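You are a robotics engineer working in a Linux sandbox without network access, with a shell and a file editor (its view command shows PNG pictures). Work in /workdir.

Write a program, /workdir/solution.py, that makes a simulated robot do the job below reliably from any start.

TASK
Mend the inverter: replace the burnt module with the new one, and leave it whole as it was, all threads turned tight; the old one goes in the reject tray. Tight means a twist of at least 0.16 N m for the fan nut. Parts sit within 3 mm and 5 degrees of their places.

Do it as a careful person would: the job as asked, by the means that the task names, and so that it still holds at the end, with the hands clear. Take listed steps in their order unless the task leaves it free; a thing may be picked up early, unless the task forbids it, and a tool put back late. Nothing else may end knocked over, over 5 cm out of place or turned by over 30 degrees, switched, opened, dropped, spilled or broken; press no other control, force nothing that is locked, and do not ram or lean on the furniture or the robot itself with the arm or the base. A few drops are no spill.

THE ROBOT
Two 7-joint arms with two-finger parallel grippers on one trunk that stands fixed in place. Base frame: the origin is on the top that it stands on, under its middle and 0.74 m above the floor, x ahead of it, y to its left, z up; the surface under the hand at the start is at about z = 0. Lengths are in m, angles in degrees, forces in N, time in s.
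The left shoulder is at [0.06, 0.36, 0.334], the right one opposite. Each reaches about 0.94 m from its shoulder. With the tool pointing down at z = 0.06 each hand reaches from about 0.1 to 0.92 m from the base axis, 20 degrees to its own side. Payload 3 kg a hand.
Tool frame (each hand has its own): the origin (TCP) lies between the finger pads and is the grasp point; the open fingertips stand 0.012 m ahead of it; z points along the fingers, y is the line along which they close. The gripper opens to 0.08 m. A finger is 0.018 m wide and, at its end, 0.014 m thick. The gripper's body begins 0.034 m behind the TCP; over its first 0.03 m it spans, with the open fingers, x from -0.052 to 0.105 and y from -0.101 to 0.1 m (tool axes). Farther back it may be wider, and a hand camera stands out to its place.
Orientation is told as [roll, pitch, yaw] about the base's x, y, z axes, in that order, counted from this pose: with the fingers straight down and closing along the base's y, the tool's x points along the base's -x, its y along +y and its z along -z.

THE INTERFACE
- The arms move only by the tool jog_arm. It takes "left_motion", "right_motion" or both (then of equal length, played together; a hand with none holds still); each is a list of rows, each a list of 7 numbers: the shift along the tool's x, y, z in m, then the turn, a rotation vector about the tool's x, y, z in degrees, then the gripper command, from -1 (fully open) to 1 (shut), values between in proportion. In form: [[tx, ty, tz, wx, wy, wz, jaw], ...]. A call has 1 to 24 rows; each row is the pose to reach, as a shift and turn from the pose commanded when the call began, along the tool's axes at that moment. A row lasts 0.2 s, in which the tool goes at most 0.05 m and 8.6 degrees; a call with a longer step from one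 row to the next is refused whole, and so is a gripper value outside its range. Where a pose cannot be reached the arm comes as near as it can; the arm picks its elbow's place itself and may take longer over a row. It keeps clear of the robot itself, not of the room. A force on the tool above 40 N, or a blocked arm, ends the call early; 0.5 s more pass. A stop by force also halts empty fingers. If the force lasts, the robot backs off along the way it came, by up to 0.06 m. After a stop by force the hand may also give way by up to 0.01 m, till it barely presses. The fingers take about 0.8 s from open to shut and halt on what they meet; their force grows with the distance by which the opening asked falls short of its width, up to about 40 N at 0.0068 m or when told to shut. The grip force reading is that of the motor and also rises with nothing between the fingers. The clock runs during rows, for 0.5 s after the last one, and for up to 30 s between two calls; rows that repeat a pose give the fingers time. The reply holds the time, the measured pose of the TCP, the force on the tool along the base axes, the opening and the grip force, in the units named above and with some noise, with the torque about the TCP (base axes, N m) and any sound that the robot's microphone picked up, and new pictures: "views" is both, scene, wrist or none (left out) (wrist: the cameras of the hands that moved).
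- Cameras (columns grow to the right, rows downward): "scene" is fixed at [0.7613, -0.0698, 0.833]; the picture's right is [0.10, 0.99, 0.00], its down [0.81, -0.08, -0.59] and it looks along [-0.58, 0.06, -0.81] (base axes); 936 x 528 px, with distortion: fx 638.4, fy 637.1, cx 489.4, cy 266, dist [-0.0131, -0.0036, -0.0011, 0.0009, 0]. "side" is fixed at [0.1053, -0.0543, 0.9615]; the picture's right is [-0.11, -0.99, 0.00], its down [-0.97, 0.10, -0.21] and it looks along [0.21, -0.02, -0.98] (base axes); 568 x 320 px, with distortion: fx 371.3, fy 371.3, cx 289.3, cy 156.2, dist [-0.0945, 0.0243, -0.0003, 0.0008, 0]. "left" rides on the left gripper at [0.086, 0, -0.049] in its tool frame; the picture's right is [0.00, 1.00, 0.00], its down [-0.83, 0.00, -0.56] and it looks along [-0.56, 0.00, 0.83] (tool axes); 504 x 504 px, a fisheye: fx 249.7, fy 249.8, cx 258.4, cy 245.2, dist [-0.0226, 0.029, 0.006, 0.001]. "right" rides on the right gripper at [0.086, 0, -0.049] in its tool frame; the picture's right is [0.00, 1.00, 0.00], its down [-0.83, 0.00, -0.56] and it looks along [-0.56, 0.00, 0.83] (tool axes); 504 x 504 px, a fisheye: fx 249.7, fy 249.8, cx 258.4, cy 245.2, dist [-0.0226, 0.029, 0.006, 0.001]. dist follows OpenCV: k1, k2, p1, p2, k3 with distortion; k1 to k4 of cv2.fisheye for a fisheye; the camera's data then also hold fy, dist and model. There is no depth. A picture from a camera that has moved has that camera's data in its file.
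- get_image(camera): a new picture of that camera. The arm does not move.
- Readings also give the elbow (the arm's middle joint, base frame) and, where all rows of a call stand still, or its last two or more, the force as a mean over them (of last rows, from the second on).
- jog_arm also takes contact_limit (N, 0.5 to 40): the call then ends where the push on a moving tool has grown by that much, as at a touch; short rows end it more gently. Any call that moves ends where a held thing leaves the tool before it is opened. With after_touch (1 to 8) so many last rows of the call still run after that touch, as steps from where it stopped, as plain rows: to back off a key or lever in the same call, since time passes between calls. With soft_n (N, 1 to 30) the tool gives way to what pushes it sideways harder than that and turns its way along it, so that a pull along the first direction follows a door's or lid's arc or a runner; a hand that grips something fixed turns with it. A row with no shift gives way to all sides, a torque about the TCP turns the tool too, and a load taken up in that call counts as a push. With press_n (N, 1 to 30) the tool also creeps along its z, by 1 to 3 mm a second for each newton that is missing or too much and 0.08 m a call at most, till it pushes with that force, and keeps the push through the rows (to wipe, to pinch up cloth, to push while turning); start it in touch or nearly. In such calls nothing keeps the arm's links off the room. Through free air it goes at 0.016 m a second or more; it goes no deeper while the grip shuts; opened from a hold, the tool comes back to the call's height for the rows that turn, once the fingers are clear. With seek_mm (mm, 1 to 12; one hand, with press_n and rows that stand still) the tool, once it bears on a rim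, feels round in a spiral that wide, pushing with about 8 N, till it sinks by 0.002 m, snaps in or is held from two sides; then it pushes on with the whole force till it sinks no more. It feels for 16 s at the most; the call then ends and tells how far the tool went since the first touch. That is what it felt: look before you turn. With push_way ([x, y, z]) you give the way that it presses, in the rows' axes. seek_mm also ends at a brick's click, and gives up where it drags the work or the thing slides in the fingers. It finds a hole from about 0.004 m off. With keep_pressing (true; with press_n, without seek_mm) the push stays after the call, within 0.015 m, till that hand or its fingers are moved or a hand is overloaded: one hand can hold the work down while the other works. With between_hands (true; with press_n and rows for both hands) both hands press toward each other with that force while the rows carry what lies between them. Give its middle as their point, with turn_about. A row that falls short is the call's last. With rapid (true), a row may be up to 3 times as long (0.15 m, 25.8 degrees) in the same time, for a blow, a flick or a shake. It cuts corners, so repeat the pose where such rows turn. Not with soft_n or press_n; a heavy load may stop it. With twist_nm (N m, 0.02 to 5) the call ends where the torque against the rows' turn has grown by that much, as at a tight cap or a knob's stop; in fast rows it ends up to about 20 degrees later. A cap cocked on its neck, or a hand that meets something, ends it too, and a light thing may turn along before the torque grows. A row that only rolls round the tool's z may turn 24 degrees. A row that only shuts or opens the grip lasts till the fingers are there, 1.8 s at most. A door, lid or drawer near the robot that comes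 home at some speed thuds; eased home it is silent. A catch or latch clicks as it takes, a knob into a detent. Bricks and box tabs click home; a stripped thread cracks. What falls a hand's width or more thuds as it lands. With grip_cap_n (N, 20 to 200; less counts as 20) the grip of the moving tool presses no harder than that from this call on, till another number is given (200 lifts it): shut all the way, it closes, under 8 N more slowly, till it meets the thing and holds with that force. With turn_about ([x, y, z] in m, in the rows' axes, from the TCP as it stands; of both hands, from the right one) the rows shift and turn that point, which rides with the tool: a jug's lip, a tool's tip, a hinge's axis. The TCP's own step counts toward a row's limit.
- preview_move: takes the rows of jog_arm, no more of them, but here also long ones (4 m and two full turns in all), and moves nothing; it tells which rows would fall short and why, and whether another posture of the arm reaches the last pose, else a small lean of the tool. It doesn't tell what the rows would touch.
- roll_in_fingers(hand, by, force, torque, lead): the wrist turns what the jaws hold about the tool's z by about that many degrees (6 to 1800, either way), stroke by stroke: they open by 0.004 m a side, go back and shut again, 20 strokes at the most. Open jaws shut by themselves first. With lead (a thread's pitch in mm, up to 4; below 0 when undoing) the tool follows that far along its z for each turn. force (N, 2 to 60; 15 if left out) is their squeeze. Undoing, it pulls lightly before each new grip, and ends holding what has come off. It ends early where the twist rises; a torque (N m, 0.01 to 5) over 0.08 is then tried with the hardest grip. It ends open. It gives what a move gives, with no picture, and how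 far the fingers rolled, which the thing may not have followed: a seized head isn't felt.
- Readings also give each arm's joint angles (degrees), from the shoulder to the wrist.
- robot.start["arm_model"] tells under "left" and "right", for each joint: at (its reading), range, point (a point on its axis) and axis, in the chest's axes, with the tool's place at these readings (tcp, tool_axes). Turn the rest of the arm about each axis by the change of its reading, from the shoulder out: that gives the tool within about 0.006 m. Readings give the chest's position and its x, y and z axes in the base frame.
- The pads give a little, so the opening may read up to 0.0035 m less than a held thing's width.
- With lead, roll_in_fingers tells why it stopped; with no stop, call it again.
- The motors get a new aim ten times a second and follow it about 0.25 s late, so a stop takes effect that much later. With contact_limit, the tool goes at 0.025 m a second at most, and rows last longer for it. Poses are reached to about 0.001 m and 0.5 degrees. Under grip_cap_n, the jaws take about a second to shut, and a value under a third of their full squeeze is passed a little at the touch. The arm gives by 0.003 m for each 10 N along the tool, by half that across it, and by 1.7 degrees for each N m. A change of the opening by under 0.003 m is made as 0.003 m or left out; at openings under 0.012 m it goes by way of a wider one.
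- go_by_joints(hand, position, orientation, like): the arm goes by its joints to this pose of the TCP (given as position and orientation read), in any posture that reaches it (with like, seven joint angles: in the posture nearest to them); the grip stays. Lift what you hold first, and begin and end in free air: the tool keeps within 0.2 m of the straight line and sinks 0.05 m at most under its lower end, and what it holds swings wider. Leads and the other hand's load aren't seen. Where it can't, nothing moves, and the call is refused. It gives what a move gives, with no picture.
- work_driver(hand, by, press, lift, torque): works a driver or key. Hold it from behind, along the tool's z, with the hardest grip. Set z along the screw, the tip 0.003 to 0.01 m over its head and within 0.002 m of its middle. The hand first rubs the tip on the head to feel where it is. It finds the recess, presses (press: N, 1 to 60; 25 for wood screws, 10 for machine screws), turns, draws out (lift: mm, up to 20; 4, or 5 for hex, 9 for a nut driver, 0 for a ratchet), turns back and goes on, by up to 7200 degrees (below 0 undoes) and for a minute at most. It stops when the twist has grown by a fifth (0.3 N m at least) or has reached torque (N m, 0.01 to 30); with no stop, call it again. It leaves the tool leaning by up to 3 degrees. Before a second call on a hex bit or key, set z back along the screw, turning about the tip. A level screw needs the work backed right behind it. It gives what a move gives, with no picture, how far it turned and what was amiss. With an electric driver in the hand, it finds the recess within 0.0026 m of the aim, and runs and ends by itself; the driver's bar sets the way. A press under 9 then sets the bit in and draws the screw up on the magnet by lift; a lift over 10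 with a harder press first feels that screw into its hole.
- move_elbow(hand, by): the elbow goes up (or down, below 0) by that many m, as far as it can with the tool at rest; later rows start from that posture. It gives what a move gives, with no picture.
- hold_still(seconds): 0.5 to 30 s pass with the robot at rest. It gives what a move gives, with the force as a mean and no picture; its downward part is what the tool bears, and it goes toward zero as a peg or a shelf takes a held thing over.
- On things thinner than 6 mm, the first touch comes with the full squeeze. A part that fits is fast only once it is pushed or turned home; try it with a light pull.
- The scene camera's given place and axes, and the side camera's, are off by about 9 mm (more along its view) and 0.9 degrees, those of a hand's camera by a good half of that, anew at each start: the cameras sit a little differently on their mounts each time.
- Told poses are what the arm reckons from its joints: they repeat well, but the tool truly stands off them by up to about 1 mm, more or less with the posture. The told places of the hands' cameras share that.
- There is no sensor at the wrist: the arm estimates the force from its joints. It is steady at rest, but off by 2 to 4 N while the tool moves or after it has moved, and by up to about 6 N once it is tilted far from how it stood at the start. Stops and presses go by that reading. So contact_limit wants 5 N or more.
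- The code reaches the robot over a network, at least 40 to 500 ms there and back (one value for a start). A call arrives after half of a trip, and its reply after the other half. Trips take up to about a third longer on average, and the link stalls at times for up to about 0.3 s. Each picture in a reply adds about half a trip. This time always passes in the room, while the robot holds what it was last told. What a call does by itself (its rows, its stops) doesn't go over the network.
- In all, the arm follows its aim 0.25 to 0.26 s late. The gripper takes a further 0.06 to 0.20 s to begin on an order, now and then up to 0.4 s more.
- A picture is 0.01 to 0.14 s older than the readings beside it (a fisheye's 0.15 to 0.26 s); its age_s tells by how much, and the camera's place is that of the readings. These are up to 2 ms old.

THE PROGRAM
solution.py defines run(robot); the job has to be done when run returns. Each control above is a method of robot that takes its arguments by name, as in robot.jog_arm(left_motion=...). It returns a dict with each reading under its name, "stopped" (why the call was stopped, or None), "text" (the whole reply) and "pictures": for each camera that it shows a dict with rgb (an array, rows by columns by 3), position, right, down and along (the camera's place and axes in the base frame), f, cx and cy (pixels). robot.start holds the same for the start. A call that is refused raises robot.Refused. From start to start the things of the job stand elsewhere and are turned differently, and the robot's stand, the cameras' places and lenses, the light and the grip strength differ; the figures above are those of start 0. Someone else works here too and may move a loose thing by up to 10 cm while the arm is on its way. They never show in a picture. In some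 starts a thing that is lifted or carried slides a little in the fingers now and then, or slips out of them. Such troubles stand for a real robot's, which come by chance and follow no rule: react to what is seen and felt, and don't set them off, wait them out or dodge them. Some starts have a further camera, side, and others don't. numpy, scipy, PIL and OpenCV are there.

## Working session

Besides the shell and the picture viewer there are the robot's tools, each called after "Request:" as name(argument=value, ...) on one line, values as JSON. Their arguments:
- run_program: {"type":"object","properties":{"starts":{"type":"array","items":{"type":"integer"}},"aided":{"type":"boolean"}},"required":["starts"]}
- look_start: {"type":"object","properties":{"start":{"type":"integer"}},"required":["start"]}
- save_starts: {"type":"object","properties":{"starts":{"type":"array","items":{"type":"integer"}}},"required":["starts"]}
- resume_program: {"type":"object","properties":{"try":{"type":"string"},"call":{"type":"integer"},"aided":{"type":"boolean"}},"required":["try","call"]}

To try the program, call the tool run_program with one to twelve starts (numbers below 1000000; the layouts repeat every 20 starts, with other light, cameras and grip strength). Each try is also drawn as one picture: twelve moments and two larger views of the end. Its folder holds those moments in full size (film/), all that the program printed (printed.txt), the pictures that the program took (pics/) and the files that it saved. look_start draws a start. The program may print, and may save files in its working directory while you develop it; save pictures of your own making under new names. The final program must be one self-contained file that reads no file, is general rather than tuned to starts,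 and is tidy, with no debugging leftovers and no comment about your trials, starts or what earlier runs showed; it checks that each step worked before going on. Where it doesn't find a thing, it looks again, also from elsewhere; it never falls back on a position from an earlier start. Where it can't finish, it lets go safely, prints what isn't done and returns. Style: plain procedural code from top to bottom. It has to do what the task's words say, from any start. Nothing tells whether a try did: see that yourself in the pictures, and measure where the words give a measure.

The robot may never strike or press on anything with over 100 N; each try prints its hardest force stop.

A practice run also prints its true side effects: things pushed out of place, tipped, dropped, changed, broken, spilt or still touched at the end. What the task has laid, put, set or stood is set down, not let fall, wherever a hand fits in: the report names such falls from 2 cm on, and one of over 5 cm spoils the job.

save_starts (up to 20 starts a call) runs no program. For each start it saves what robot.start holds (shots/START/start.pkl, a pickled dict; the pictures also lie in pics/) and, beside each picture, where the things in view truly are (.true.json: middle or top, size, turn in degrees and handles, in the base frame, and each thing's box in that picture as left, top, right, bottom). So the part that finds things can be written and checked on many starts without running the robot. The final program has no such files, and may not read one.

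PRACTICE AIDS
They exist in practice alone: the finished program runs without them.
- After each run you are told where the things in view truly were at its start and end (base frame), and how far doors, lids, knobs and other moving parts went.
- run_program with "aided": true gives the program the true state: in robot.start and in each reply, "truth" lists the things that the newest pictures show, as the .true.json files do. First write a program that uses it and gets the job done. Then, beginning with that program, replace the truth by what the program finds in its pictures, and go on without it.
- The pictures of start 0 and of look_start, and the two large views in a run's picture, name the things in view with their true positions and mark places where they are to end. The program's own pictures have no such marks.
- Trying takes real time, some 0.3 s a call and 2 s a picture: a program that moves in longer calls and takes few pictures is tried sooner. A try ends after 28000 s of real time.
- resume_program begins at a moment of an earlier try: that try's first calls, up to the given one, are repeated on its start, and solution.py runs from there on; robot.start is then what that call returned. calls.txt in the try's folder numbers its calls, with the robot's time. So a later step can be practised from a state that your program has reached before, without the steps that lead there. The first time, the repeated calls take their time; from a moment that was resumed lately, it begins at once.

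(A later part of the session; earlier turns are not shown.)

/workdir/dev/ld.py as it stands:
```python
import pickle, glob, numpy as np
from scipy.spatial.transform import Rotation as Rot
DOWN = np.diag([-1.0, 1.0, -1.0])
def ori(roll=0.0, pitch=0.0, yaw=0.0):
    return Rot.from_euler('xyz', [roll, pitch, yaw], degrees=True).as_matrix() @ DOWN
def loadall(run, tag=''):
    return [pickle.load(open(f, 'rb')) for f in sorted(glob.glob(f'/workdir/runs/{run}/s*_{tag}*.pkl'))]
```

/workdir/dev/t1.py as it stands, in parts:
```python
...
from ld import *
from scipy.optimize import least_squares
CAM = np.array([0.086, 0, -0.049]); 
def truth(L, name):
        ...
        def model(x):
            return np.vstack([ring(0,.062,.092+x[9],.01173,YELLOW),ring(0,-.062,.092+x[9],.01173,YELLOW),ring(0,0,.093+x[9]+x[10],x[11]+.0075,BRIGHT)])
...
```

View /workdir/view/a.png

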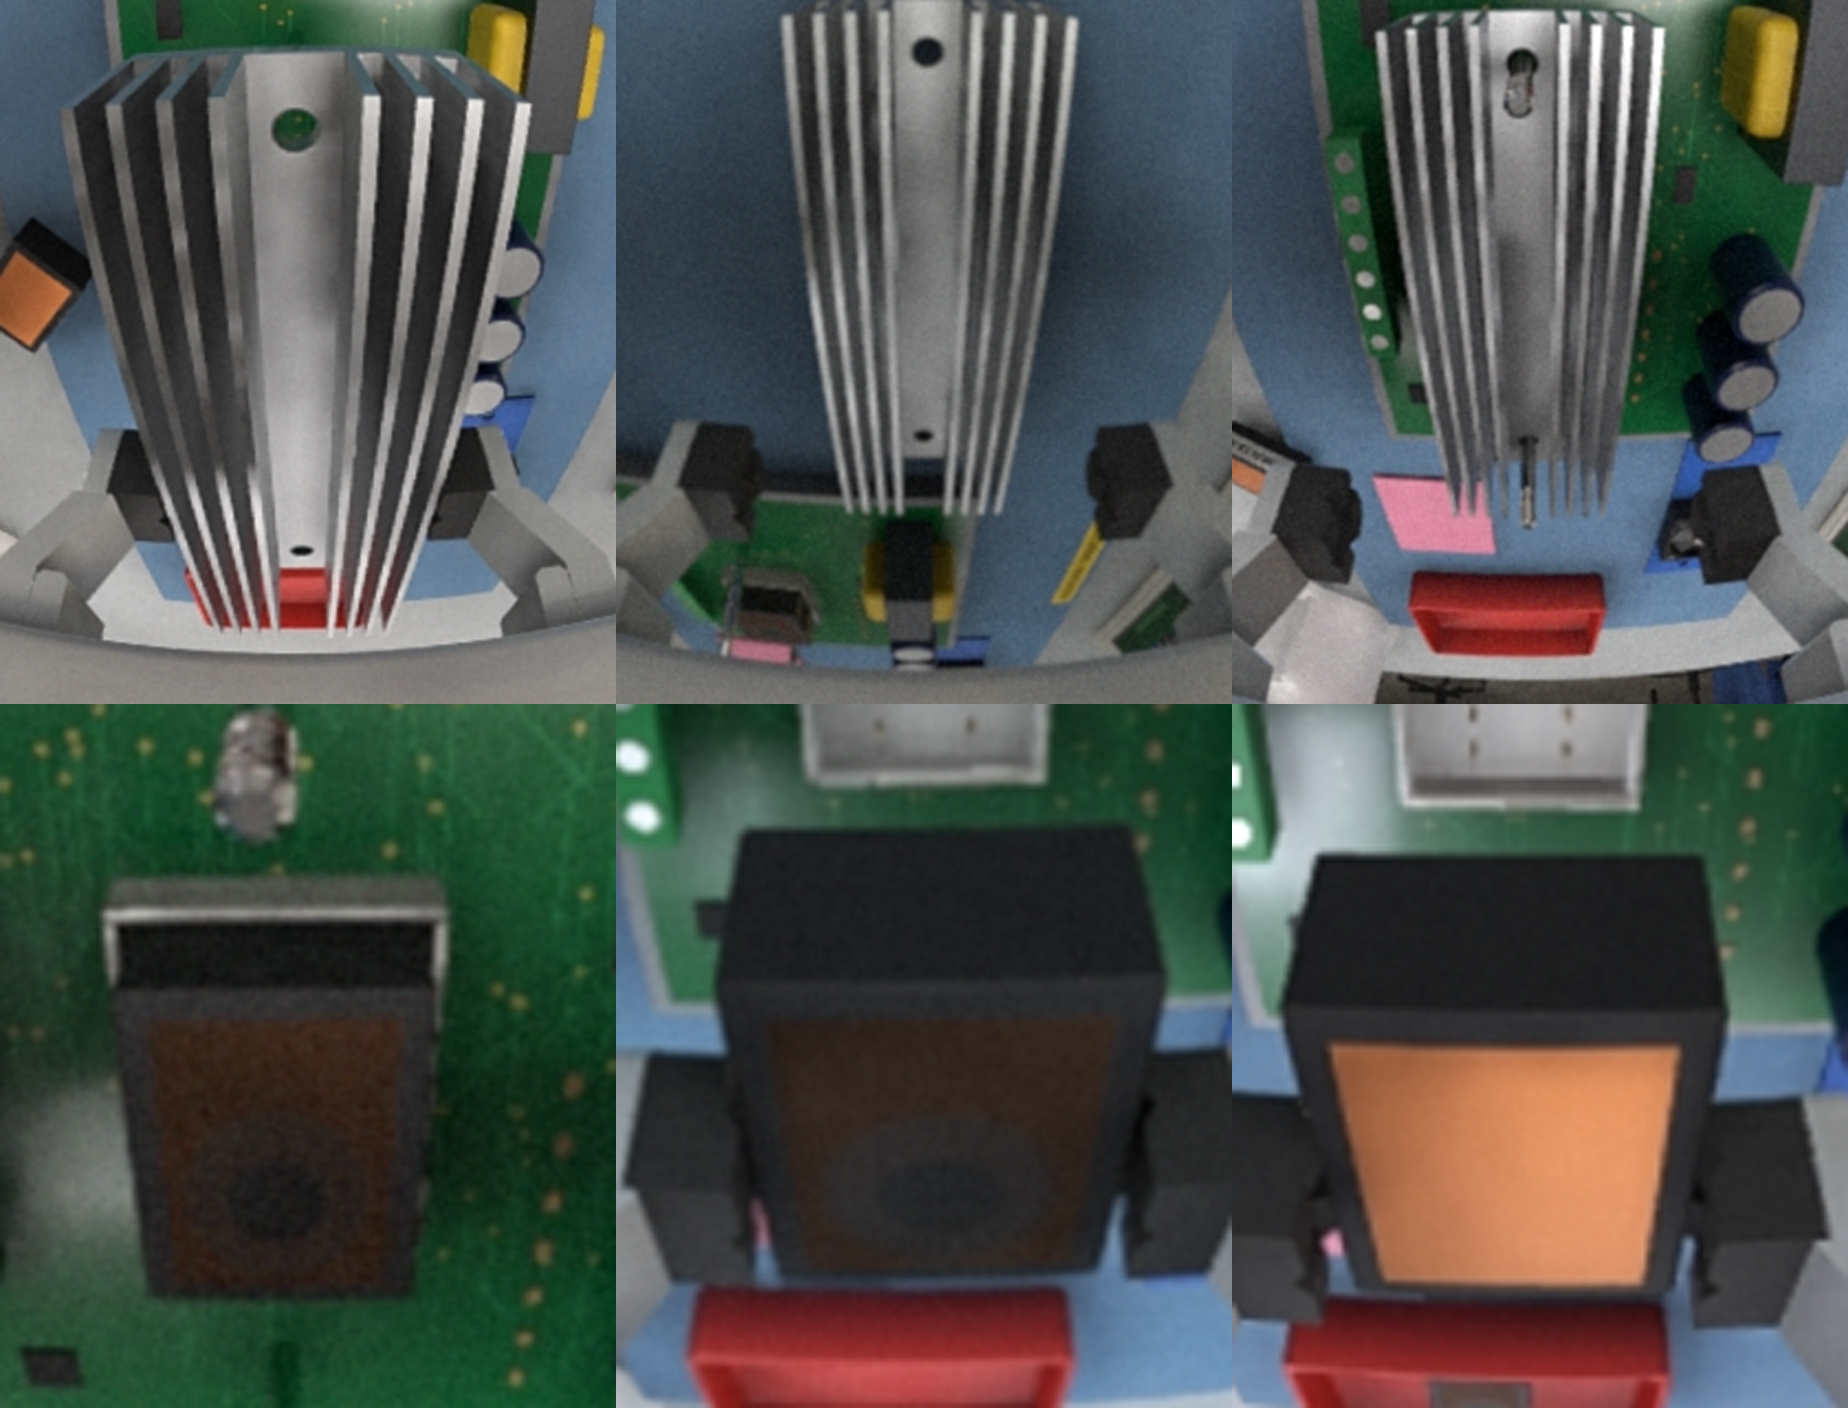

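```bash
cd /workdir; cat > dev/vis.py <<'E'
import cv2
import numpy as np
from scipy.spatial.transform import Rotation as Rot

X, Y, Z = np.eye(3)
NONE = np.zeros(3)
BRIGHT = np.array([0.58, 0.58, 0.58])
YELLOW = np.array([0.6, 0.35, -0.72])
GREEN = np.array([-0.75, 0.15, -0.64])
BLUE = np.array([-0.55, -0.3, 0.78])
GREY = np.array([0.8, 0.0, -0.6])
COPPER = np.array([0.95, 0.1, -0.3])
RED = np.array([0.6, -0.5, -0.62])


def rz(degrees):
    return Rot.from_euler('z', degrees, degrees=True).as_matrix()


def line(a, b, colour, gap, face=Z, away=NONE):
    a, b = np.array(a, float), np.array(b, float)
    length = np.linalg.norm(b - a)
    count = max(1, round(length / gap))
    s = 0.08 + 0.84 * (np.arange(count)[:, None] + 0.5) / count
    return np.c_[a + (b - a) * s, np.tile(np.r_[(b - a) / length, colour, face, away], (count, 1))]


def frame(x, y, z, a, b, colour, gap):
    c = [(x - a, y - b, z), (x + a, y - b, z), (x + a, y + b, z), (x - a, y + b, z)]
    return np.vstack([line(c[i - 1], c[i], colour, gap) for i in range(4)])


def ring(x, y, z, radius, colour, count, lower=False):
    out = np.array([rz(360 * (i + 0.5) / count) @ X for i in range(count)])
    along, face = np.cross(Z, out), np.tile(Z, (count, 1))
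    return np.c_[[x, y, z] + radius * out, along, np.tile(colour, (count, 1)), out if lower else face, 0 * out]


def outline(block, colour, gap):
    centre, half, sides = np.array(block[:3]), np.array(block[3:]), (X, Y, Z, -X, -Y, -Z)
    return np.vstack([line(centre + half * (f + g - np.cross(f, g)), centre + half * (f + g + np.cross(f, g)), colour, gap, f, g)
                      for f in sides for g in sides if f @ g == 0])


def block(x, y, a, b, z0, z1):
    return [x, y, (z0 + z1) / 2, a, b, (z1 - z0) / 2]


def placed(blocks, pose):
    return [(pose[0] + pose[1] @ b[:3], pose[1], np.array(b[3:])) for b in blocks]


def finger_blocks(width):
    return [block(0, side * (width / 2 + y), a, b, z0, z1) for side in (-1, 1) for y, a, b, z0, z1 in
            ((0.0075, 0.0105, 0.0085, -0.008, 0.014), (0.014, 0.012, 0.012, -0.02, -0.004), (0.018, 0.014, 0.016, -0.036, -0.016))]


def camera(shot):
    mount = S['mount']
    return shot['p'] + mount[:3] @ shot['R'], Rot.from_rotvec(mount[3:]).as_matrix() @ shot['R']


def project(shot, points):
    eye, axes = camera(shot)
    q = (points - eye) @ axes.T
    r = np.maximum(np.hypot(q[..., 0], q[..., 1]), 1e-9)
    angle = np.arctan2(r, q[..., 2])
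    return shot['c'] + shot['f'] * q[..., :2] * (angle * np.polyval(shot['k'], angle * angle) / r)[..., None]


def sample(image, uv):
    uv = uv.astype(np.float32)
    return cv2.remap(image, uv[..., 0], uv[..., 1], cv2.INTER_LINEAR)


def in_view(shot, uv):
    d = uv - shot['c']
    return (np.hypot(d[..., 0], d[..., 1]) < 268) & (uv[..., 1] < 424 - 0.00085 * d[..., 0] ** 2) & (uv.min(-1) > 6) & (uv[..., 0] < 497)


def hidden(eye, points, boxes):
    out = np.zeros(len(points), bool)
    length = np.linalg.norm(points - eye, axis=1)
    for centre, axes, half in boxes:
        o, d = (eye - centre) @ axes, (points - eye) @ axes + 1e-12
        t0, t1 = (-half - o) / d, (half - o) / d
        enter, leave = np.minimum(t0, t1).max(1), np.maximum(t0, t1).min(1)
        out |= (np.minimum(leave, 1 - 0.0012 / length) - np.maximum(enter, 0)) * length > 0.0002
    return out


def match(shot, edges, pose, boxes, reach):
    eye = camera(shot)[0]
    P, along, face, away = (edges[:, k:k + 3] @ pose[1].T for k in (0, 3, 9, 12))
    P += pose[0]
    uv = project(shot, P)
    seen = (((eye - P) * face).sum(1) > 0) & (((eye - P) * away).sum(1) <= 0) & in_view(shot, uv)
    seen &= ~hidden(eye, P, boxes + shot['fingers'])
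    if not seen.any():
        return np.zeros((0, 3)), np.zeros((0, 3)), np.zeros(0), seen
    P, uv, colour = P[seen], uv[seen], edges[seen, 6:9]
    t = project(shot, P + 0.0003 * along[seen]) - uv
    t /= np.maximum(np.linalg.norm(t, axis=1, keepdims=True), 1e-9)
    n = np.c_[t[:, 1], -t[:, 0]]
    s = np.arange(-reach - 1, reach + 1.01, 0.5)
    profile = sum(sample(shot['image'], (uv + k * t)[:, None] + s[:, None] * n[:, None]) for k in (-1, 0, 1)) / 3
    step = np.einsum('nsc,nc->ns', profile[:, 2:] - profile[:, :-2], colour)
    a, b, c, s = step[:, :-2], step[:, 1:-1], step[:, 2:], s[2:-2]
    score = np.where((b >= a) & (b > c) & (b > 4), np.sqrt(np.abs(b)) * np.exp(-0.7 * (s / reach) ** 2), 0)
    best = np.arange(len(P)), score.argmax(1)
    offset = s[best[1]] + 0.25 * (a - c)[best] / np.minimum((a - 2 * b + c)[best], -1e-6)
    slope = np.stack([((project(shot, P + 1e-5 * axis) - uv) * n).sum(1) / 1e-5 for axis in (X, Y, Z)], 1)
    return P, slope, np.where(score[best] > 0, offset, 1e3), seen


def solve(J, offset, reach, moved, spread):
    x = np.zeros(len(spread))
    for _ in range(4):
        w = (offset < 99) / (1 + ((offset - J @ x) / (reach / 4)) ** 2)
        x = np.linalg.solve((J.T * w) @ J + np.diag(spread ** -2.0), (J.T * w) @ offset - moved / spread ** 2)
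    return x


def fit(shots, model, pose, spread, others=(), reaches=(6, 4, 3, 2, 2)):
    spread = np.r_[spread[:3], np.radians(spread[3:])]
    moved = np.zeros(6)
    for reach in reaches:
        boxes = placed(model['blocks'], pose) + list(others)
        P, slope, offset, _ = map(np.concatenate, zip(*[match(s, model['edges'], pose, boxes, reach) for s in shots]))
        J = np.c_[slope @ pose[1], np.cross(P - pose[0], slope) @ pose[1]]
        x = solve(J, offset, reach, moved, spread)
        moved += x
        pose = pose[0] + pose[1] @ x[:3], pose[1] @ Rot.from_rotvec(x[3:]).as_matrix()
    return pose, np.sum(np.abs(offset - J @ x) < 0.9) / max(len(offset), 0.2 * len(model['edges']))


S = {'mount': np.zeros(6)}
E
cat > dev/dv.py <<'E'
import sys; sys.path.insert(0,'/workdir/dev')
import vis
from vis import *
from ld import *
CAM = np.array([0.086, 0, -0.049])
cal=pickle.load(open('/workdir/dev/cal1.pkl','rb'))
def shot(l):
    pic=l['pic']; p=np.array(l['last']['left_position']); R=ori(*l['last']['left_orientation']); w=l['last']['left_gripper_width']
    return {'rgb': pic['rgb'], 'image': cv2.GaussianBlur(pic['rgb'].astype(np.float32), (0, 0), 0.7), 'p': p+R@CAM,
            'R': Rot.from_matrix(np.array([pic['right'], pic['down'], pic['along']], float)).as_matrix(),
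            'f': np.array([pic['f'], pic['fy']]), 'c': np.array([pic['cx'], pic['cy']]), 'k': np.r_[np.array(pic['dist'])[::-1], 1], 'fingers': placed(finger_blocks(w),(p,R)), 'tcp':(p,R)}
def truth(L, name):
    for l in L:
        for t in l['r'].get('truth', []):
            if t['name']==name and 'centre' in t: return t
def tpose(t): return np.array(t['centre'],float), rz(t['yaw']+90)
def draw(s, model, pose, others=(), k=2.0, box=None, size=None):
    P,_,off,_=match(s,model['edges'],pose,placed(model['blocks'],pose)+list(others),2)
    uv=project(s,P); im=s['rgb']
    if size:
        c=project(s,pose[0][None])[0]; x0,y0=np.clip(c-size/2,0,504-size).astype(int); box=(x0,y0,x0+size,y0+size)
    box=box or (0,0,504,504)
    im=cv2.resize(im[box[1]:box[3],box[0]:box[2]],None,fx=k,fy=k,interpolation=cv2.INTER_CUBIC)
    for p,o in zip(uv,off): cv2.circle(im,tuple(np.round((p-box[:2]+.5)*k-.5).astype(int).tolist()),1,(0,255,0) if abs(o)<.9 else (255,0,0),-1)
    return im
def save(ims, cols, out='view/a.png'):
    ims=list(ims)
    while len(ims)%cols: ims.append(ims[0]*0)
    cv2.imwrite('/workdir/'+out,np.vstack([np.hstack(ims[i:i+cols]) for i in range(0,len(ims),cols)])[:,:,::-1])
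def dims_fit(build, D, views, spread, reaches=(5,4,3,2,2,2)):
    names=list(D); d=np.array([D[n] for n in names])*1e-3; poses=[v[2] for v in views]
    for reach in reaches:
        m=build(**dict(zip(names,d))); dE=[(build(**dict(zip(names,d+1e-6*e)))['edges'][:,:3]-m['edges'][:,:3])/1e-6 for e in np.eye(len(d))]
        A=np.eye(len(d))*1e5; b=np.zeros(len(d)); qs=[]
        for i,(st,s,p0) in enumerate(views):
            S['mount']=cal[st][0]; poses[i],q=fit([s],m,p0 if reach>3 else (np.r_[poses[i][0][:2],p0[0][2]],poses[i][1]),spread,reaches=(reach,reach)); qs.append(q); pose=poses[i]
            P,sl,off,seen=match(s,m['edges'],pose,placed(m['blocks'],pose),reach); w=(off<99)/(1+(off/(reach/3))**2)
            Jp=np.c_[sl@pose[1],np.cross(P-pose[0],sl)@pose[1]]; Jd=np.stack([(sl@pose[1]*e[seen]).sum(1) for e in dE],1)
            H=(Jp.T*w)@Jp+np.diag(np.r_[spread[:3],np.radians(spread[3:])]**-2.); B=(Jp.T*w)@Jd
            A+=(Jd.T*w)@Jd-B.T@np.linalg.solve(H,B); b+=(Jd.T*w)@off-B.T@np.linalg.solve(H,(Jp.T*w)@off)
        d=d+np.linalg.solve(A,b)
    print({n:round(v*1e3,2) for n,v in zip(names,d.tolist())}, 'q',np.round(qs,2).tolist())
    return m,poses
E
cat > dev/t5.py <<'E'
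from dv import *
sts=(1,2,5,10,12,14); SP=np.array([.01,.01,1e-5,.01,.01,5]); ims=[]
def views(tags,name,z):
    V=[]
    for st in sts:
        for tag,idx in tags:
            L=loadall('011_start%d'%st,tag)
            for i in idx:
                t=truth(L,name); p,R=tpose(t); V.append((st,shot(L[i]),(np.r_[p[:2],z],R)))
    return V
def sink(f0,fd,th,top,base,hr,end):
    fins=[s*(f0+k*fd) for s in (-1,1) for k in range(4)]
    e=[frame(x,0,top,th,end,BRIGHT,.0153) for x in fins]+[ring(0,y,base,hr,-BRIGHT,12) for y in (-.062,.062)]+[line((s*.007,s*end,base),(-s*.007,s*end,base),BRIGHT,.0033) for s in (-1,1)]
    return {'edges':np.vstack(e),'blocks':[block(x,0,.0008,.0738,-.015,.0145) for x in fins]+[block(0,0,.025,.0738,-.015,-.0115)]}
V=views([('sinkmat',(0,1))],'finned heat sink',.023)
m,P=dims_fit(sink,dict(f0=8,fd=5.3,th=1,top=15,base=-10,hr=3.5,end=74),V,SP,(3,3,3,2,2,2))
for i in (0,11): S['mount']=cal[V[i][0]][0]; ims.append(draw(V[i][1],m,P[i],size=300,k=2))
def bracket(a,b,z0,z1,hr,fz,fa,hubz,hubr):
    plate=block(0,0,a,b,z0,z1); fan=block(0,0,fa,fa,z1,fz)
    return {'edges':np.vstack([outline(plate,BLUE,.0067),outline(fan,-BRIGHT,.0067),ring(0,0,hubz,hubr,BRIGHT,16)]+[ring(0,y,z1,hr,-BLUE,12) for y in (-.062,.062)]),'blocks':[plate,block(0,0,.0248,.0248,z1,.0078)]}
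V=views([('bracketmat',(0,1))],'fan bracket',.017)
m,P=dims_fit(bracket,dict(a=25,b=74,z0=-9,z1=-6,hr=3.5,fz=9,fa=25,hubz=8.2,hubr=8.1),V,SP)
for i in (0,11): S['mount']=cal[V[i][0]][0]; ims.append(draw(V[i][1],m,P[i],size=300,k=2))
def module(a,b,h,pa,pb,pz):
    body=block(0,0,a,b,-.01,h)
    return {'edges':np.vstack([outline(body,-BRIGHT,.0047),frame(0,0,pz,pa,pb,COPPER,.0047)]),'blocks':[body]}
V=[]
for st in (1,5,10):
    L=loadall('009_start%d'%st,'new'); V+=[(st,shot(l),tpose(truth(L,'new module'))) for l in L]
m,P=dims_fit(module,dict(a=18,b=25,h=10,pa=14.5,pb=21.5,pz=10),V,SP)
S['mount']=cal[V[1][0]][0]; ims.append(draw(V[1][1],m,P[1],size=100,k=6))
def tray(a,b,h):
    body=block(0,0,a,b,-.015,h)
    return {'edges':np.vstack([outline(body,RED,.0087)]),'blocks':[body]}
V=[]
for st in (1,2,5,10,12,14,16):
    L=loadall('009_start%d'%st,'tray'); V+=[(st,shot(l),(np.r_[cal[st][1][:2]+[-.017,-.315],.023],np.eye(3))) for l in L+loadall('009_start%d'%st,'over')[1:]]
m,P=dims_fit(tray,dict(a=65,b=55,h=15),V,SP)
S['mount']=cal[V[0][0]][0]; ims.append(draw(V[0][1],m,P[0],size=300,k=2))
save(ims,3)
E
cd dev; time python3 t5.py
```

```text
{'f0': 7.83, 'fd': 5.44, 'th': 1.01, 'top': 15.1, 'base': -9.11, 'hr': 3.17, 'end': 74.06} q [1.0, 0.95, 0.98, 0.95, 1.0, 0.97, 1.0, 0.94, 1.0, 0.92, 1.0, 0.96]
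{'a': 24.89, 'b': 73.6, 'z0': -10.05, 'z1': -5.65, 'hr': 2.94, 'fz': 9.51, 'fa': 24.8, 'hubz': 8.52, 'hubr': 8.17} q [0.92, 0.97, 0.95, 0.93, 0.88, 0.92, 0.93, 0.94, 0.87, 0.95, 0.85, 0.91]
{'a': 17.98, 'b': 24.89, 'h': 8.84, 'pa': 14.23, 'pb': 21.26, 'pz': 9.53} q [0.97, 1.0, 1.0, 0.84, 0.88, 1.0, 1.0, 0.99, 0.99, 1.0, 1.0, 0.83]
{'a': 64.63, 'b': 53.69, 'h': 14.92} q [0.9, 0.97, 0.9, 0.93, 0.9, 0.98, 0.9, 1.0, 0.9, 0.93, 0.9, 0.93, 0.9, 0.95]
real	0m4.257s
user	0m3.576s
sys	0m0.175s
```

View /workdir/view/a.png

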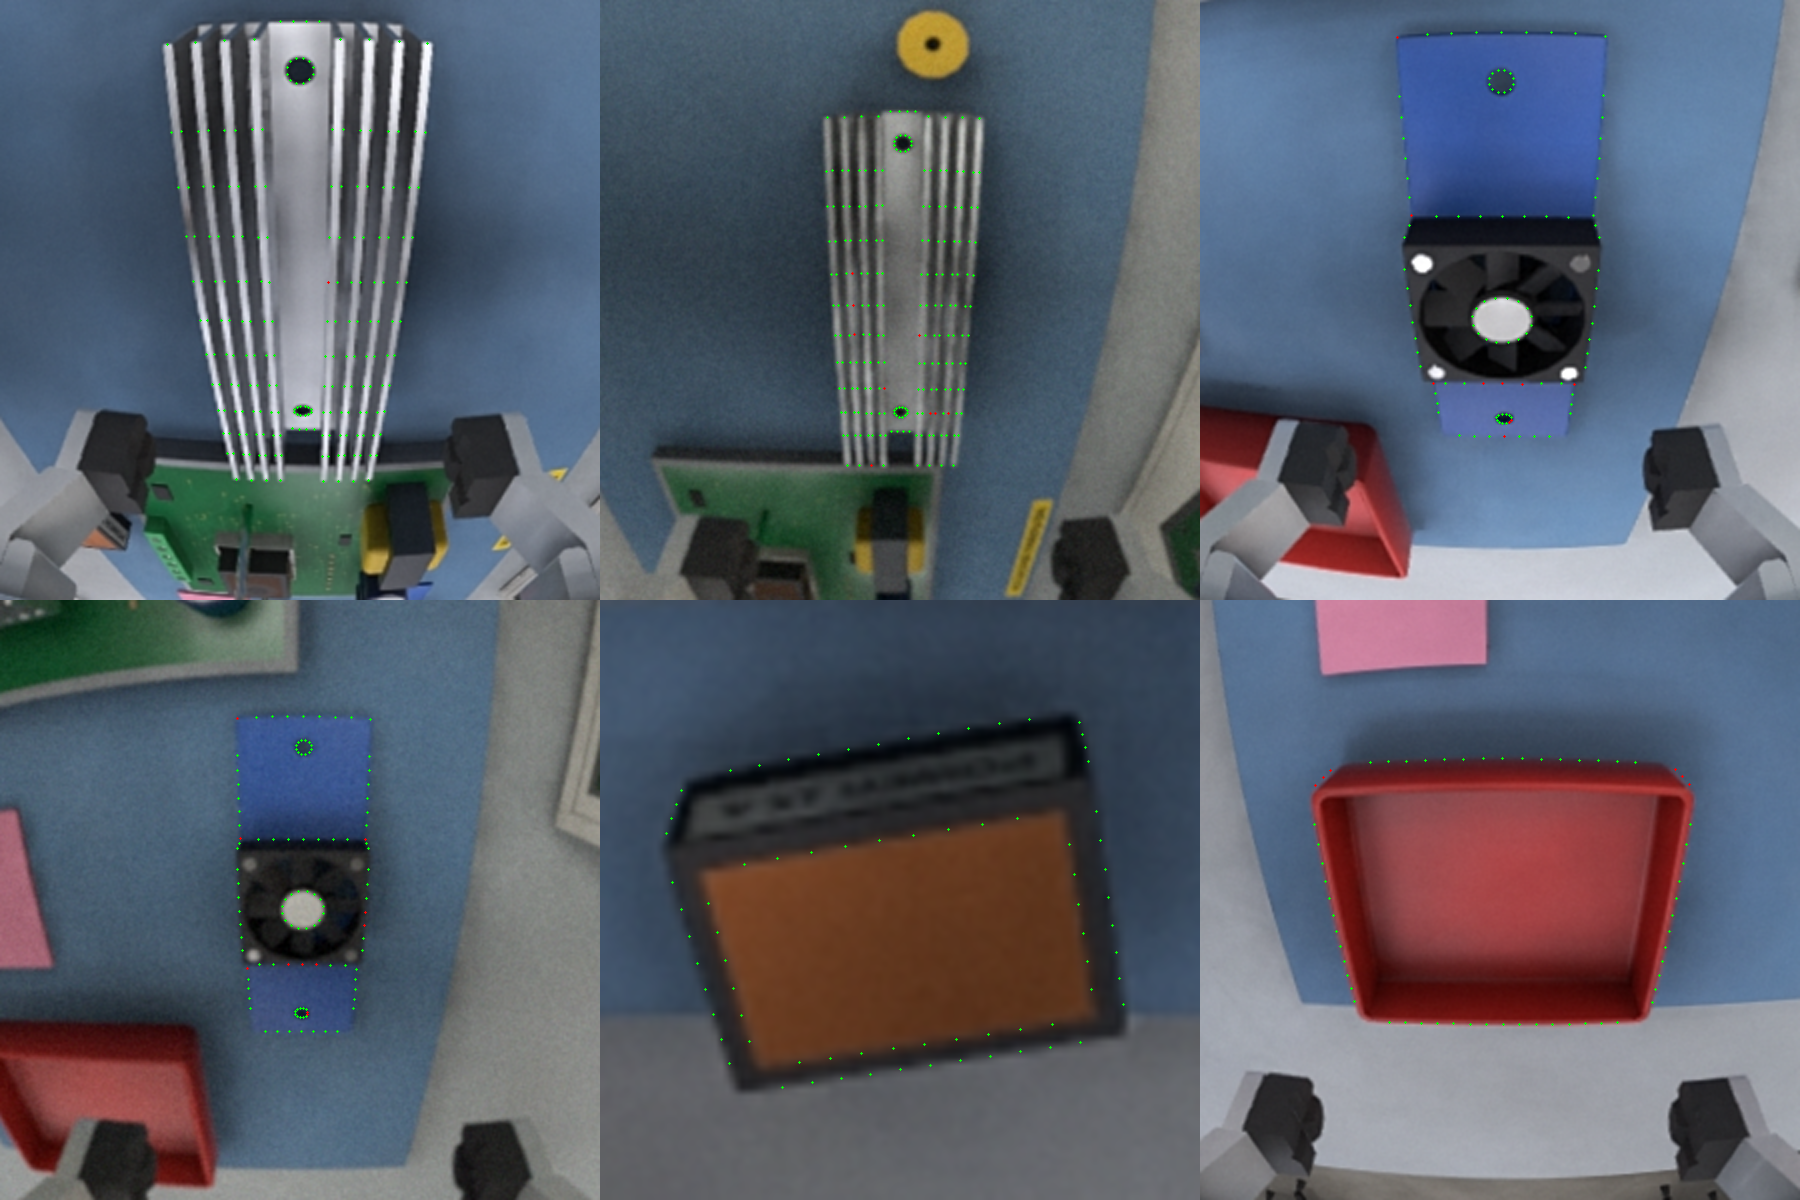

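```bash
cd /workdir; python3 - <<'E'
s=open('dev/vis.py').read()
s=s.replace("from scipy.spatial.transform import Rotation as Rot","from scipy.optimize import least_squares\nfrom scipy.spatial.transform import Rotation as Rot")
s=s.replace("\n\nS = {'mount': np.zeros(6)}\n",'''

def top_view(shot, low, size, z, pitch):
    x, y = np.meshgrid(low[0] + pitch * np.arange(size[0]), low[1] + pitch * np.arange(size[1]), indexing='ij')
    uv = project(shot, np.stack([x, y, np.full_like(x, z)], -1))
    return sample(shot['image'], uv), in_view(shot, uv)


def candidates(shot, model, centre, radius, count=5, turns=None):
    edges = model['edges'][model['edges'][:, 11] > 0.9]
    edges = edges[np.random.default_rng(0).permutation(len(edges))[:120]]
    extent = np.hypot(edges[:, 0], edges[:, 1]).max()
    pad, n = int(extent / 0.002) + 2, int(radius / 0.001)
    low, size = centre[:2] - radius - 0.002 * pad, 2 * (n + 2 * pad)
    views, maps = {}, {}

    def response(level, colour, sector):
        if level not in views:
            views[level] = top_view(shot, low, (size, size), centre[2] + 0.004 * level, 0.001)
        if (level, colour) not in maps:
            shade = cv2.GaussianBlur(views[level][0] @ np.float32(colour), (0, 0), 0.7)
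            gx, gy = np.gradient(shade)
            steep = np.hypot(gx, gy) + 1e-6
            strength = 255 * views[level][1] * steep / (steep + 3)
            maps[level, colour] = [cv2.dilate((strength * np.clip(5 * (gx * np.cos(a) + gy * np.sin(a)) / steep - 4, 0, 1)).astype(np.uint8),
                                              np.ones((3, 3)))[::2, ::2].copy() for a in np.arange(16) * np.pi / 8]
        return maps[level, colour][sector]

    best, turn = np.zeros((n, n), np.uint16), np.zeros((n, n))
    for yaw in np.arange(0, model['period'], np.degrees(0.003 / extent)) if turns is None else turns:
        P, inward = edges[:, :3] @ rz(yaw).T, np.cross(Z, edges[:, 3:6]) @ rz(yaw).T
        cells = np.round(P[:, :2] / 0.002).astype(int) + pad
        sectors = np.round(np.arctan2(inward[:, 1], inward[:, 0]) * 8 / np.pi).astype(int) % 16
        total = np.zeros((n, n), np.uint16)
        for (i, j), sector, edge in zip(cells, sectors, edges):
            total += response(round(edge[2] / 0.004), tuple(edge[6:9]), sector)[i:i + n, j:j + n]
        turn[total > best] = yaw
        best = np.maximum(best, total)
    found = []
    for _ in range(count):
        i, j = np.unravel_index(best.argmax(), best.shape)
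        found.append((np.r_[centre[:2] - radius + 0.002 * np.array([i, j]), centre[2]], rz(turn[i, j])))
        best[max(0, i - 2):i + 3, max(0, j - 2):j + 3] = 0
    return found


STUD = 0.062
FINS = [side * (0.0078 + 0.00542 * k) for side in (-1, 1) for k in range(4)]
PLATE, FAN = block(0, 0, 0.025, 0.074, -0.009, -0.006), block(0, 0, 0.025, 0.025, -0.006, 0.009)
CASE, TUB = block(0, 0, 0.018, 0.025, -0.01, 0.009), block(0, 0, 0.0647, 0.054, -0.015, 0.015)
CHASSIS = {'period': 360,
           'edges': np.vstack([frame(0.018, 0, 0.0214, 0.0799, 0.0998, GREY, 0.009), frame(0.018, 0, 0.022, 0.075, 0.095, GREEN, 0.009)]
                              + [frame(x, y, 0.0226, a, b, -Y, 0.005) for x, y, a, b in
                                 ((-0.04, 0.07, 0.0042, 0.0071), (-0.042, -0.068, 0.0052, 0.0052), (0.048, 0.02, 0.0032, 0.0062))]
                              + [ring(0.072, y, 0.0517, 0.00985, BRIGHT, 16) for y in (-0.068, -0.038, -0.008)]),
           'blocks': [block(0.018, 0, 0.08, 0.1, 0.008, 0.021), block(0.072, -0.038, 0.012, 0.042, 0.02, 0.0515), block(0.072, 0.06, 0.009, 0.025, 0.02, 0.057),
                      block(0.072, 0.06, 0.02, 0.017, 0.02, 0.048), block(-0.051, 0, 0.006, 0.04, 0.02, 0.034), block(0, 0, 0.021, 0.028, 0.02, 0.031),
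                      block(0, STUD, 0.0025, 0.0025, 0.02, 0.085), block(0, -STUD, 0.0025, 0.0025, 0.02, 0.085)]}
NUT = {'period': 1,
       'edges': np.vstack([ring(0, 0, 0.007, 0.01183, YELLOW, 24), ring(0, 0, 0.007, 0.0025, -YELLOW, 8), ring(0, 0, -0.007, 0.01183, YELLOW * -1, 24, True)]),
       'blocks': [block(0, 0, a, b, -0.007, 0.007) for a, b in ((0.0083, 0.0083), (0.011, 0.0044), (0.0044, 0.011))]}
BRACKET = {'period': 180,
           'edges': np.vstack([outline(PLATE, BLUE, 0.007), outline(FAN, -BRIGHT, 0.007), ring(0, 0, 0.0082, 0.00815, BRIGHT, 16)]
                              + [ring(0, y, -0.006, 0.003, -BLUE, 12) for y in (-STUD, STUD)]),
           'blocks': [PLATE, block(0, 0, 0.025, 0.025, -0.006, 0.008)]}
SINK = {'period': 180,
        'edges': np.vstack([frame(x, 0, 0.015, 0.001, 0.074, BRIGHT, 0.018) for x in FINS] + [ring(0, y, -0.009, 0.0032, -BRIGHT, 12) for y in (-STUD, STUD)]
                           + [line((s * 0.007, s * 0.074, -0.009), (-s * 0.007, s * 0.074, -0.009), BRIGHT, 0.0033) for s in (-1, 1)]),
        'blocks': [block(x, 0, 0.001, 0.074, -0.015, 0.0148) for x in FINS] + [block(0, 0, 0.025, 0.074, -0.015, -0.009)]}
MODULE = {'period': 180, 'edges': np.vstack([outline(CASE, -BRIGHT, 0.0045), frame(0, 0, 0.0097, 0.0142, 0.0212, COPPER, 0.0045)]), 'blocks': [CASE]}
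TRAY = {'period': 180, 'edges': outline(TUB, RED, 0.008), 'blocks': [TUB]}
S = {'mount': np.zeros(6)}
''')
open('dev/vis.py','w').write(s)
E
cat > dev/t6.py <<'E'
from dv import *
import time
def shifted(m,d):
    e=m['edges'].copy(); e[:,:3]+=d
    return e,[list(np.array(b[:3])+d)+b[3:] for b in m['blocks']]
pp=[(CHASSIS['edges'],CHASSIS['blocks']),shifted(BRACKET,[0,0,.084]),shifted(NUT,[0,STUD,.085]),shifted(NUT,[0,-STUD,.085])]
WHOLE={'period':360,'edges':np.vstack([p[0] for p in pp]),'blocks':sum([p[1] for p in pp],[])+[block(0,0,.025,.074,.03,.075)]}
ims=[]
for st in (1,2,5,10,12,14,16,17):
    L=loadall('009_start%d'%st,'over'); s=shot(L[0]); S['mount']=np.zeros(6); out=[]
    for name,m,z in (('inverter chassis',CHASSIS,0),('reject tray',TRAY,.023),('new module',MODULE,.018)):
        t0=time.time(); C=candidates(s,m,np.array([.3,-.1,z]),.4); t1=time.time()
        F=sorted([fit([s],m,c,np.array([.01,.01,.005,2,2,5]),reaches=(4,3,2,2)) for c in C],key=lambda f:-f[1])
        t=truth(L,name); tp=np.array(t['centre'][:2])-([.018,0] if m is CHASSIS else 0) if t else 0
        out.append('%s %.1fs %s'%(name[-4:],t1-t0,[(int(np.linalg.norm(f[0][0][:2]-tp)*1e3),round(float(f[1]),2)) for f in F]))
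        if m is CHASSIS: ch=F[0][0]
    print(st,*out)
    L=loadall('009_start%d'%st,'cal'); marks=np.array([[x,y,z] for x in (-.06,.06) for y in (-.06,.06) for z in (.02,.09)]); V=[]; qs=[]
    for l in L:
        s=shot(l); C=candidates(s,CHASSIS,np.r_[ch[0][:2],0],.03,2,np.degrees(np.arctan2(ch[1][1,0],ch[1][0,0]))+np.array([-2,0,2]))
        pose,q=max([fit([s],WHOLE,c,np.array([.01,.01,.01,2,2,5]),reaches=(10,7,5,3,2,2)) for c in C],key=lambda f:f[1]); qs.append(q)
        V.append((s,(pose[0]+marks@pose[1].T-s['p'])@s['R'].T))
    for idx in ([0,2,5],[0,1,2,4,5],range(10)):
        def err(x):
            S['mount']=x[:6]
            return np.concatenate([(camera(V[i][0])[0]+V[i][1]@camera(V[i][0])[1]-np.r_[x[6:8],0]-marks@rz(x[8]).T).ravel() for i in idx]+[x[3:6]*.03])
        r=least_squares(err,np.r_[np.zeros(6),ch[0][:2],0]); d=r.x[:6]-cal[st][0]
        print('    dmount',(d[:3]*1e3).round(2),np.degrees(d[3:]).round(2),'pose',((r.x[6:8]-cal[st][1][:2])*1e3).round(2),r.x[8].round(2),'rms %.2f'%(np.sqrt(np.mean(r.fun**2))*1e3))
    print('    q',np.round(qs,2))
E
cd dev; time python3 t6.py
```

```text
1 ssis 3.8s [(2, 0.88), (2, 0.88), (2, 0.88), (38, 0.55), (30, 0.4)] tray 0.6s [(2, 0.99), (2, 0.99), (2, 0.99), (18, 0.43), (19, 0.41)] dule 0.6s [(3, 1.0), (3, 1.0), (3, 1.0), (433, 0.3), (185, 0.3)]
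    dmount [ 0.3   0.16 -0.18] [-0.02  0.14 -0.22] pose [-0.07 -0.16] -0.02 rms 0.10
    dmount [ 0.61  0.05 -0.13] [-0.    0.22 -0.31] pose [-0.13 -0.22] -0.15 rms 0.14
    dmount [ 0.2   0.15 -0.16] [-0.03  0.07 -0.11] pose [-0.08 -0.2 ] 0.12 rms 0.18
    q [0.84 0.87 0.84 0.84 0.91 0.9  0.88 0.87 0.88 0.88]
2 ssis 4.5s [(5, 0.9), (5, 0.9), (5, 0.9), (5, 0.9), (39, 0.59)] tray 0.7s [(7, 1.0), (7, 1.0), (7, 1.0), (15, 0.46), (8, 0.41)] dule 0.6s [(5, 0.88), (5, 0.88), (5, 0.87), (5, 0.86), (530, 0.41)]
    dmount [ 0.03  0.26 -0.06] [-0.08  0.03  0.03] pose [-0.53  0.35] -0.09 rms 0.14
    dmount [ 0.19  0.05 -0.1 ] [-0.01  0.08 -0.05] pose [-0.58  0.32] -0.19 rms 0.14
    dmount [ 0.11  0.11 -0.08] [-0.03  0.04 -0.04] pose [-0.53  0.29] -0.16 rms 0.16
    q [0.84 0.86 0.85 0.83 0.87 0.88 0.88 0.86 0.85 0.87]
5 ssis 3.7s [(3, 0.95), (3, 0.95), (3, 0.95), (3, 0.95), (36, 0.66)] tray 0.6s [(5, 0.99), (5, 0.99), (5, 0.99), (15, 0.43), (20, 0.37)] dule 0.5s [(4, 0.97), (4, 0.97), (4, 0.97), (4, 0.97), (212, 0.29)]
    dmount [-0.59  0.09 -0.05] [-0.03 -0.25  0.38] pose [0.47 0.04] 0.29 rms 0.09
    dmount [-0.56  0.07 -0.11] [-0.01 -0.22  0.38] pose [ 0.49 -0.04] 0.27 rms 0.14
    dmount [-0.06  0.1  -0.14] [-0.03 -0.03  0.11] pose [0.53 0.  ] -0.06 rms 0.17
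    q [0.85 0.87 0.86 0.82 0.9  0.89 0.88 0.87 0.88 0.86]
10 ssis 3.7s [(3, 0.89), (3, 0.89), (3, 0.89), (3, 0.89), (35, 0.57)] tray 0.7s [(5, 1.0), (5, 1.0), (5, 1.0), (5, 0.99), (17, 0.46)] dule 0.5s [(4, 1.0), (4, 1.0), (4, 1.0), (11, 0.55), (98, 0.41)]
    dmount [ 0.62 -0.32 -0.22] [ 0.1   0.19 -0.17] pose [ 0.85 -0.53] 0.42 rms 0.15
    dmount [ 0.47 -0.23 -0.15] [ 0.08  0.17 -0.15] pose [ 0.87 -0.52] 0.44 rms 0.18
    dmount [ 0.39  0.02 -0.16] [ 0.    0.12 -0.09] pose [ 0.86 -0.56] 0.51 rms 0.22
    q [0.81 0.87 0.85 0.81 0.88 0.87 0.88 0.86 0.85 0.87]
12 ssis 3.4s [(8, 0.94), (8, 0.94), (8, 0.94), (8, 0.94), (43, 0.61)] tray 0.7s [(11, 0.97), (11, 0.97), (11, 0.97), (7, 0.43), (16, 0.37)] dule 0.6s [(9, 0.84), (9, 0.79), (9, 0.79), (313, 0.46), (323, 0.46)]
    dmount [-0.24  0.33 -0.16] [-0.08 -0.1   0.07] pose [ 0.49 -0.02] -0.07 rms 0.18
    dmount [-0.15  0.17 -0.19] [-0.06 -0.07  0.08] pose [ 0.45 -0.07] -0.08 rms 0.21
    dmount [-0.16  0.35 -0.16] [-0.1  -0.06  0.12] pose [0.46 0.06] -0.04 rms 0.24
    q [0.81 0.88 0.85 0.8  0.87 0.86 0.89 0.86 0.85 0.89]
14 ssis 3.7s [(6, 0.95), (6, 0.95), (6, 0.95), (6, 0.95), (29, 0.64)] tray 0.6s [(6, 0.96), (6, 0.96), (6, 0.96), (6, 0.96), (20, 0.44)] dule 0.5s [(4, 0.87), (4, 0.87), (4, 0.86), (5, 0.5), (11, 0.5)]
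    dmount [ 0.71  0.25 -0.01] [-0.02  0.34 -0.53] pose [ 0.11 -0.5 ] -0.25 rms 0.26
    dmount [ 0.73  0.08 -0.04] [ 0.    0.33 -0.51] pose [ 0.01 -0.48] -0.2 rms 0.26
    dmount [ 0.2   0.15 -0.12] [-0.03  0.07 -0.13] pose [-0.09 -0.49] 0.26 rms 0.27
    q [0.82 0.85 0.85 0.79 0.86 0.86 0.84 0.84 0.85 0.85]
16 ssis 3.7s [(9, 0.96), (9, 0.96), (9, 0.96), (9, 0.96), (26, 0.65)] tray 0.8s [(7, 0.99), (7, 0.99), (20, 0.43), (10, 0.43), (19, 0.4)] dule 0.6s [(7, 0.86), (7, 0.86), (18, 0.51), (249, 0.43), (252, 0.37)]
    dmount [ 0.38  0.09 -0.13] [ 0.    0.1  -0.04] pose [0.29 0.2 ] 0.18 rms 0.16
    dmount [ 0.1  -0.02 -0.1 ] [ 0.04  0.05 -0.03] pose [0.24 0.24] 0.22 rms 0.21
    dmount [ 0.08 -0.05 -0.17] [ 0.01  0.03 -0.01] pose [0.26 0.22] 0.23 rms 0.25
    q [0.84 0.88 0.86 0.82 0.9  0.89 0.88 0.85 0.85 0.87]
17 ssis 3.3s [(1, 0.86), (1, 0.86), (1, 0.85), (1, 0.85), (1, 0.85)] tray 0.7s [(4, 1.0), (4, 1.0), (12, 0.62), (13, 0.54), (11, 0.51)] dule 0.6s [(1, 1.0), (1, 1.0), (7, 0.76), (9, 0.74), (6, 0.71)]
    dmount [-0.18  0.13 -0.1 ] [-0.05 -0.07  0.06] pose [-0.07 -0.2 ] 0.07 rms 0.12
    dmount [-0.16  0.05 -0.11] [-0.02 -0.05  0.06] pose [-0.09 -0.18] 0.05 rms 0.12
    dmount [ 0.08  0.12 -0.16] [-0.03  0.03 -0.04] pose [-0.07 -0.1 ] -0.07 rms 0.17
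    q [0.84 0.88 0.86 0.85 0.89 0.88 0.89 0.88 0.88 0.88]
real	1m0.349s
user	0m56.405s
sys	0m3.117s
```

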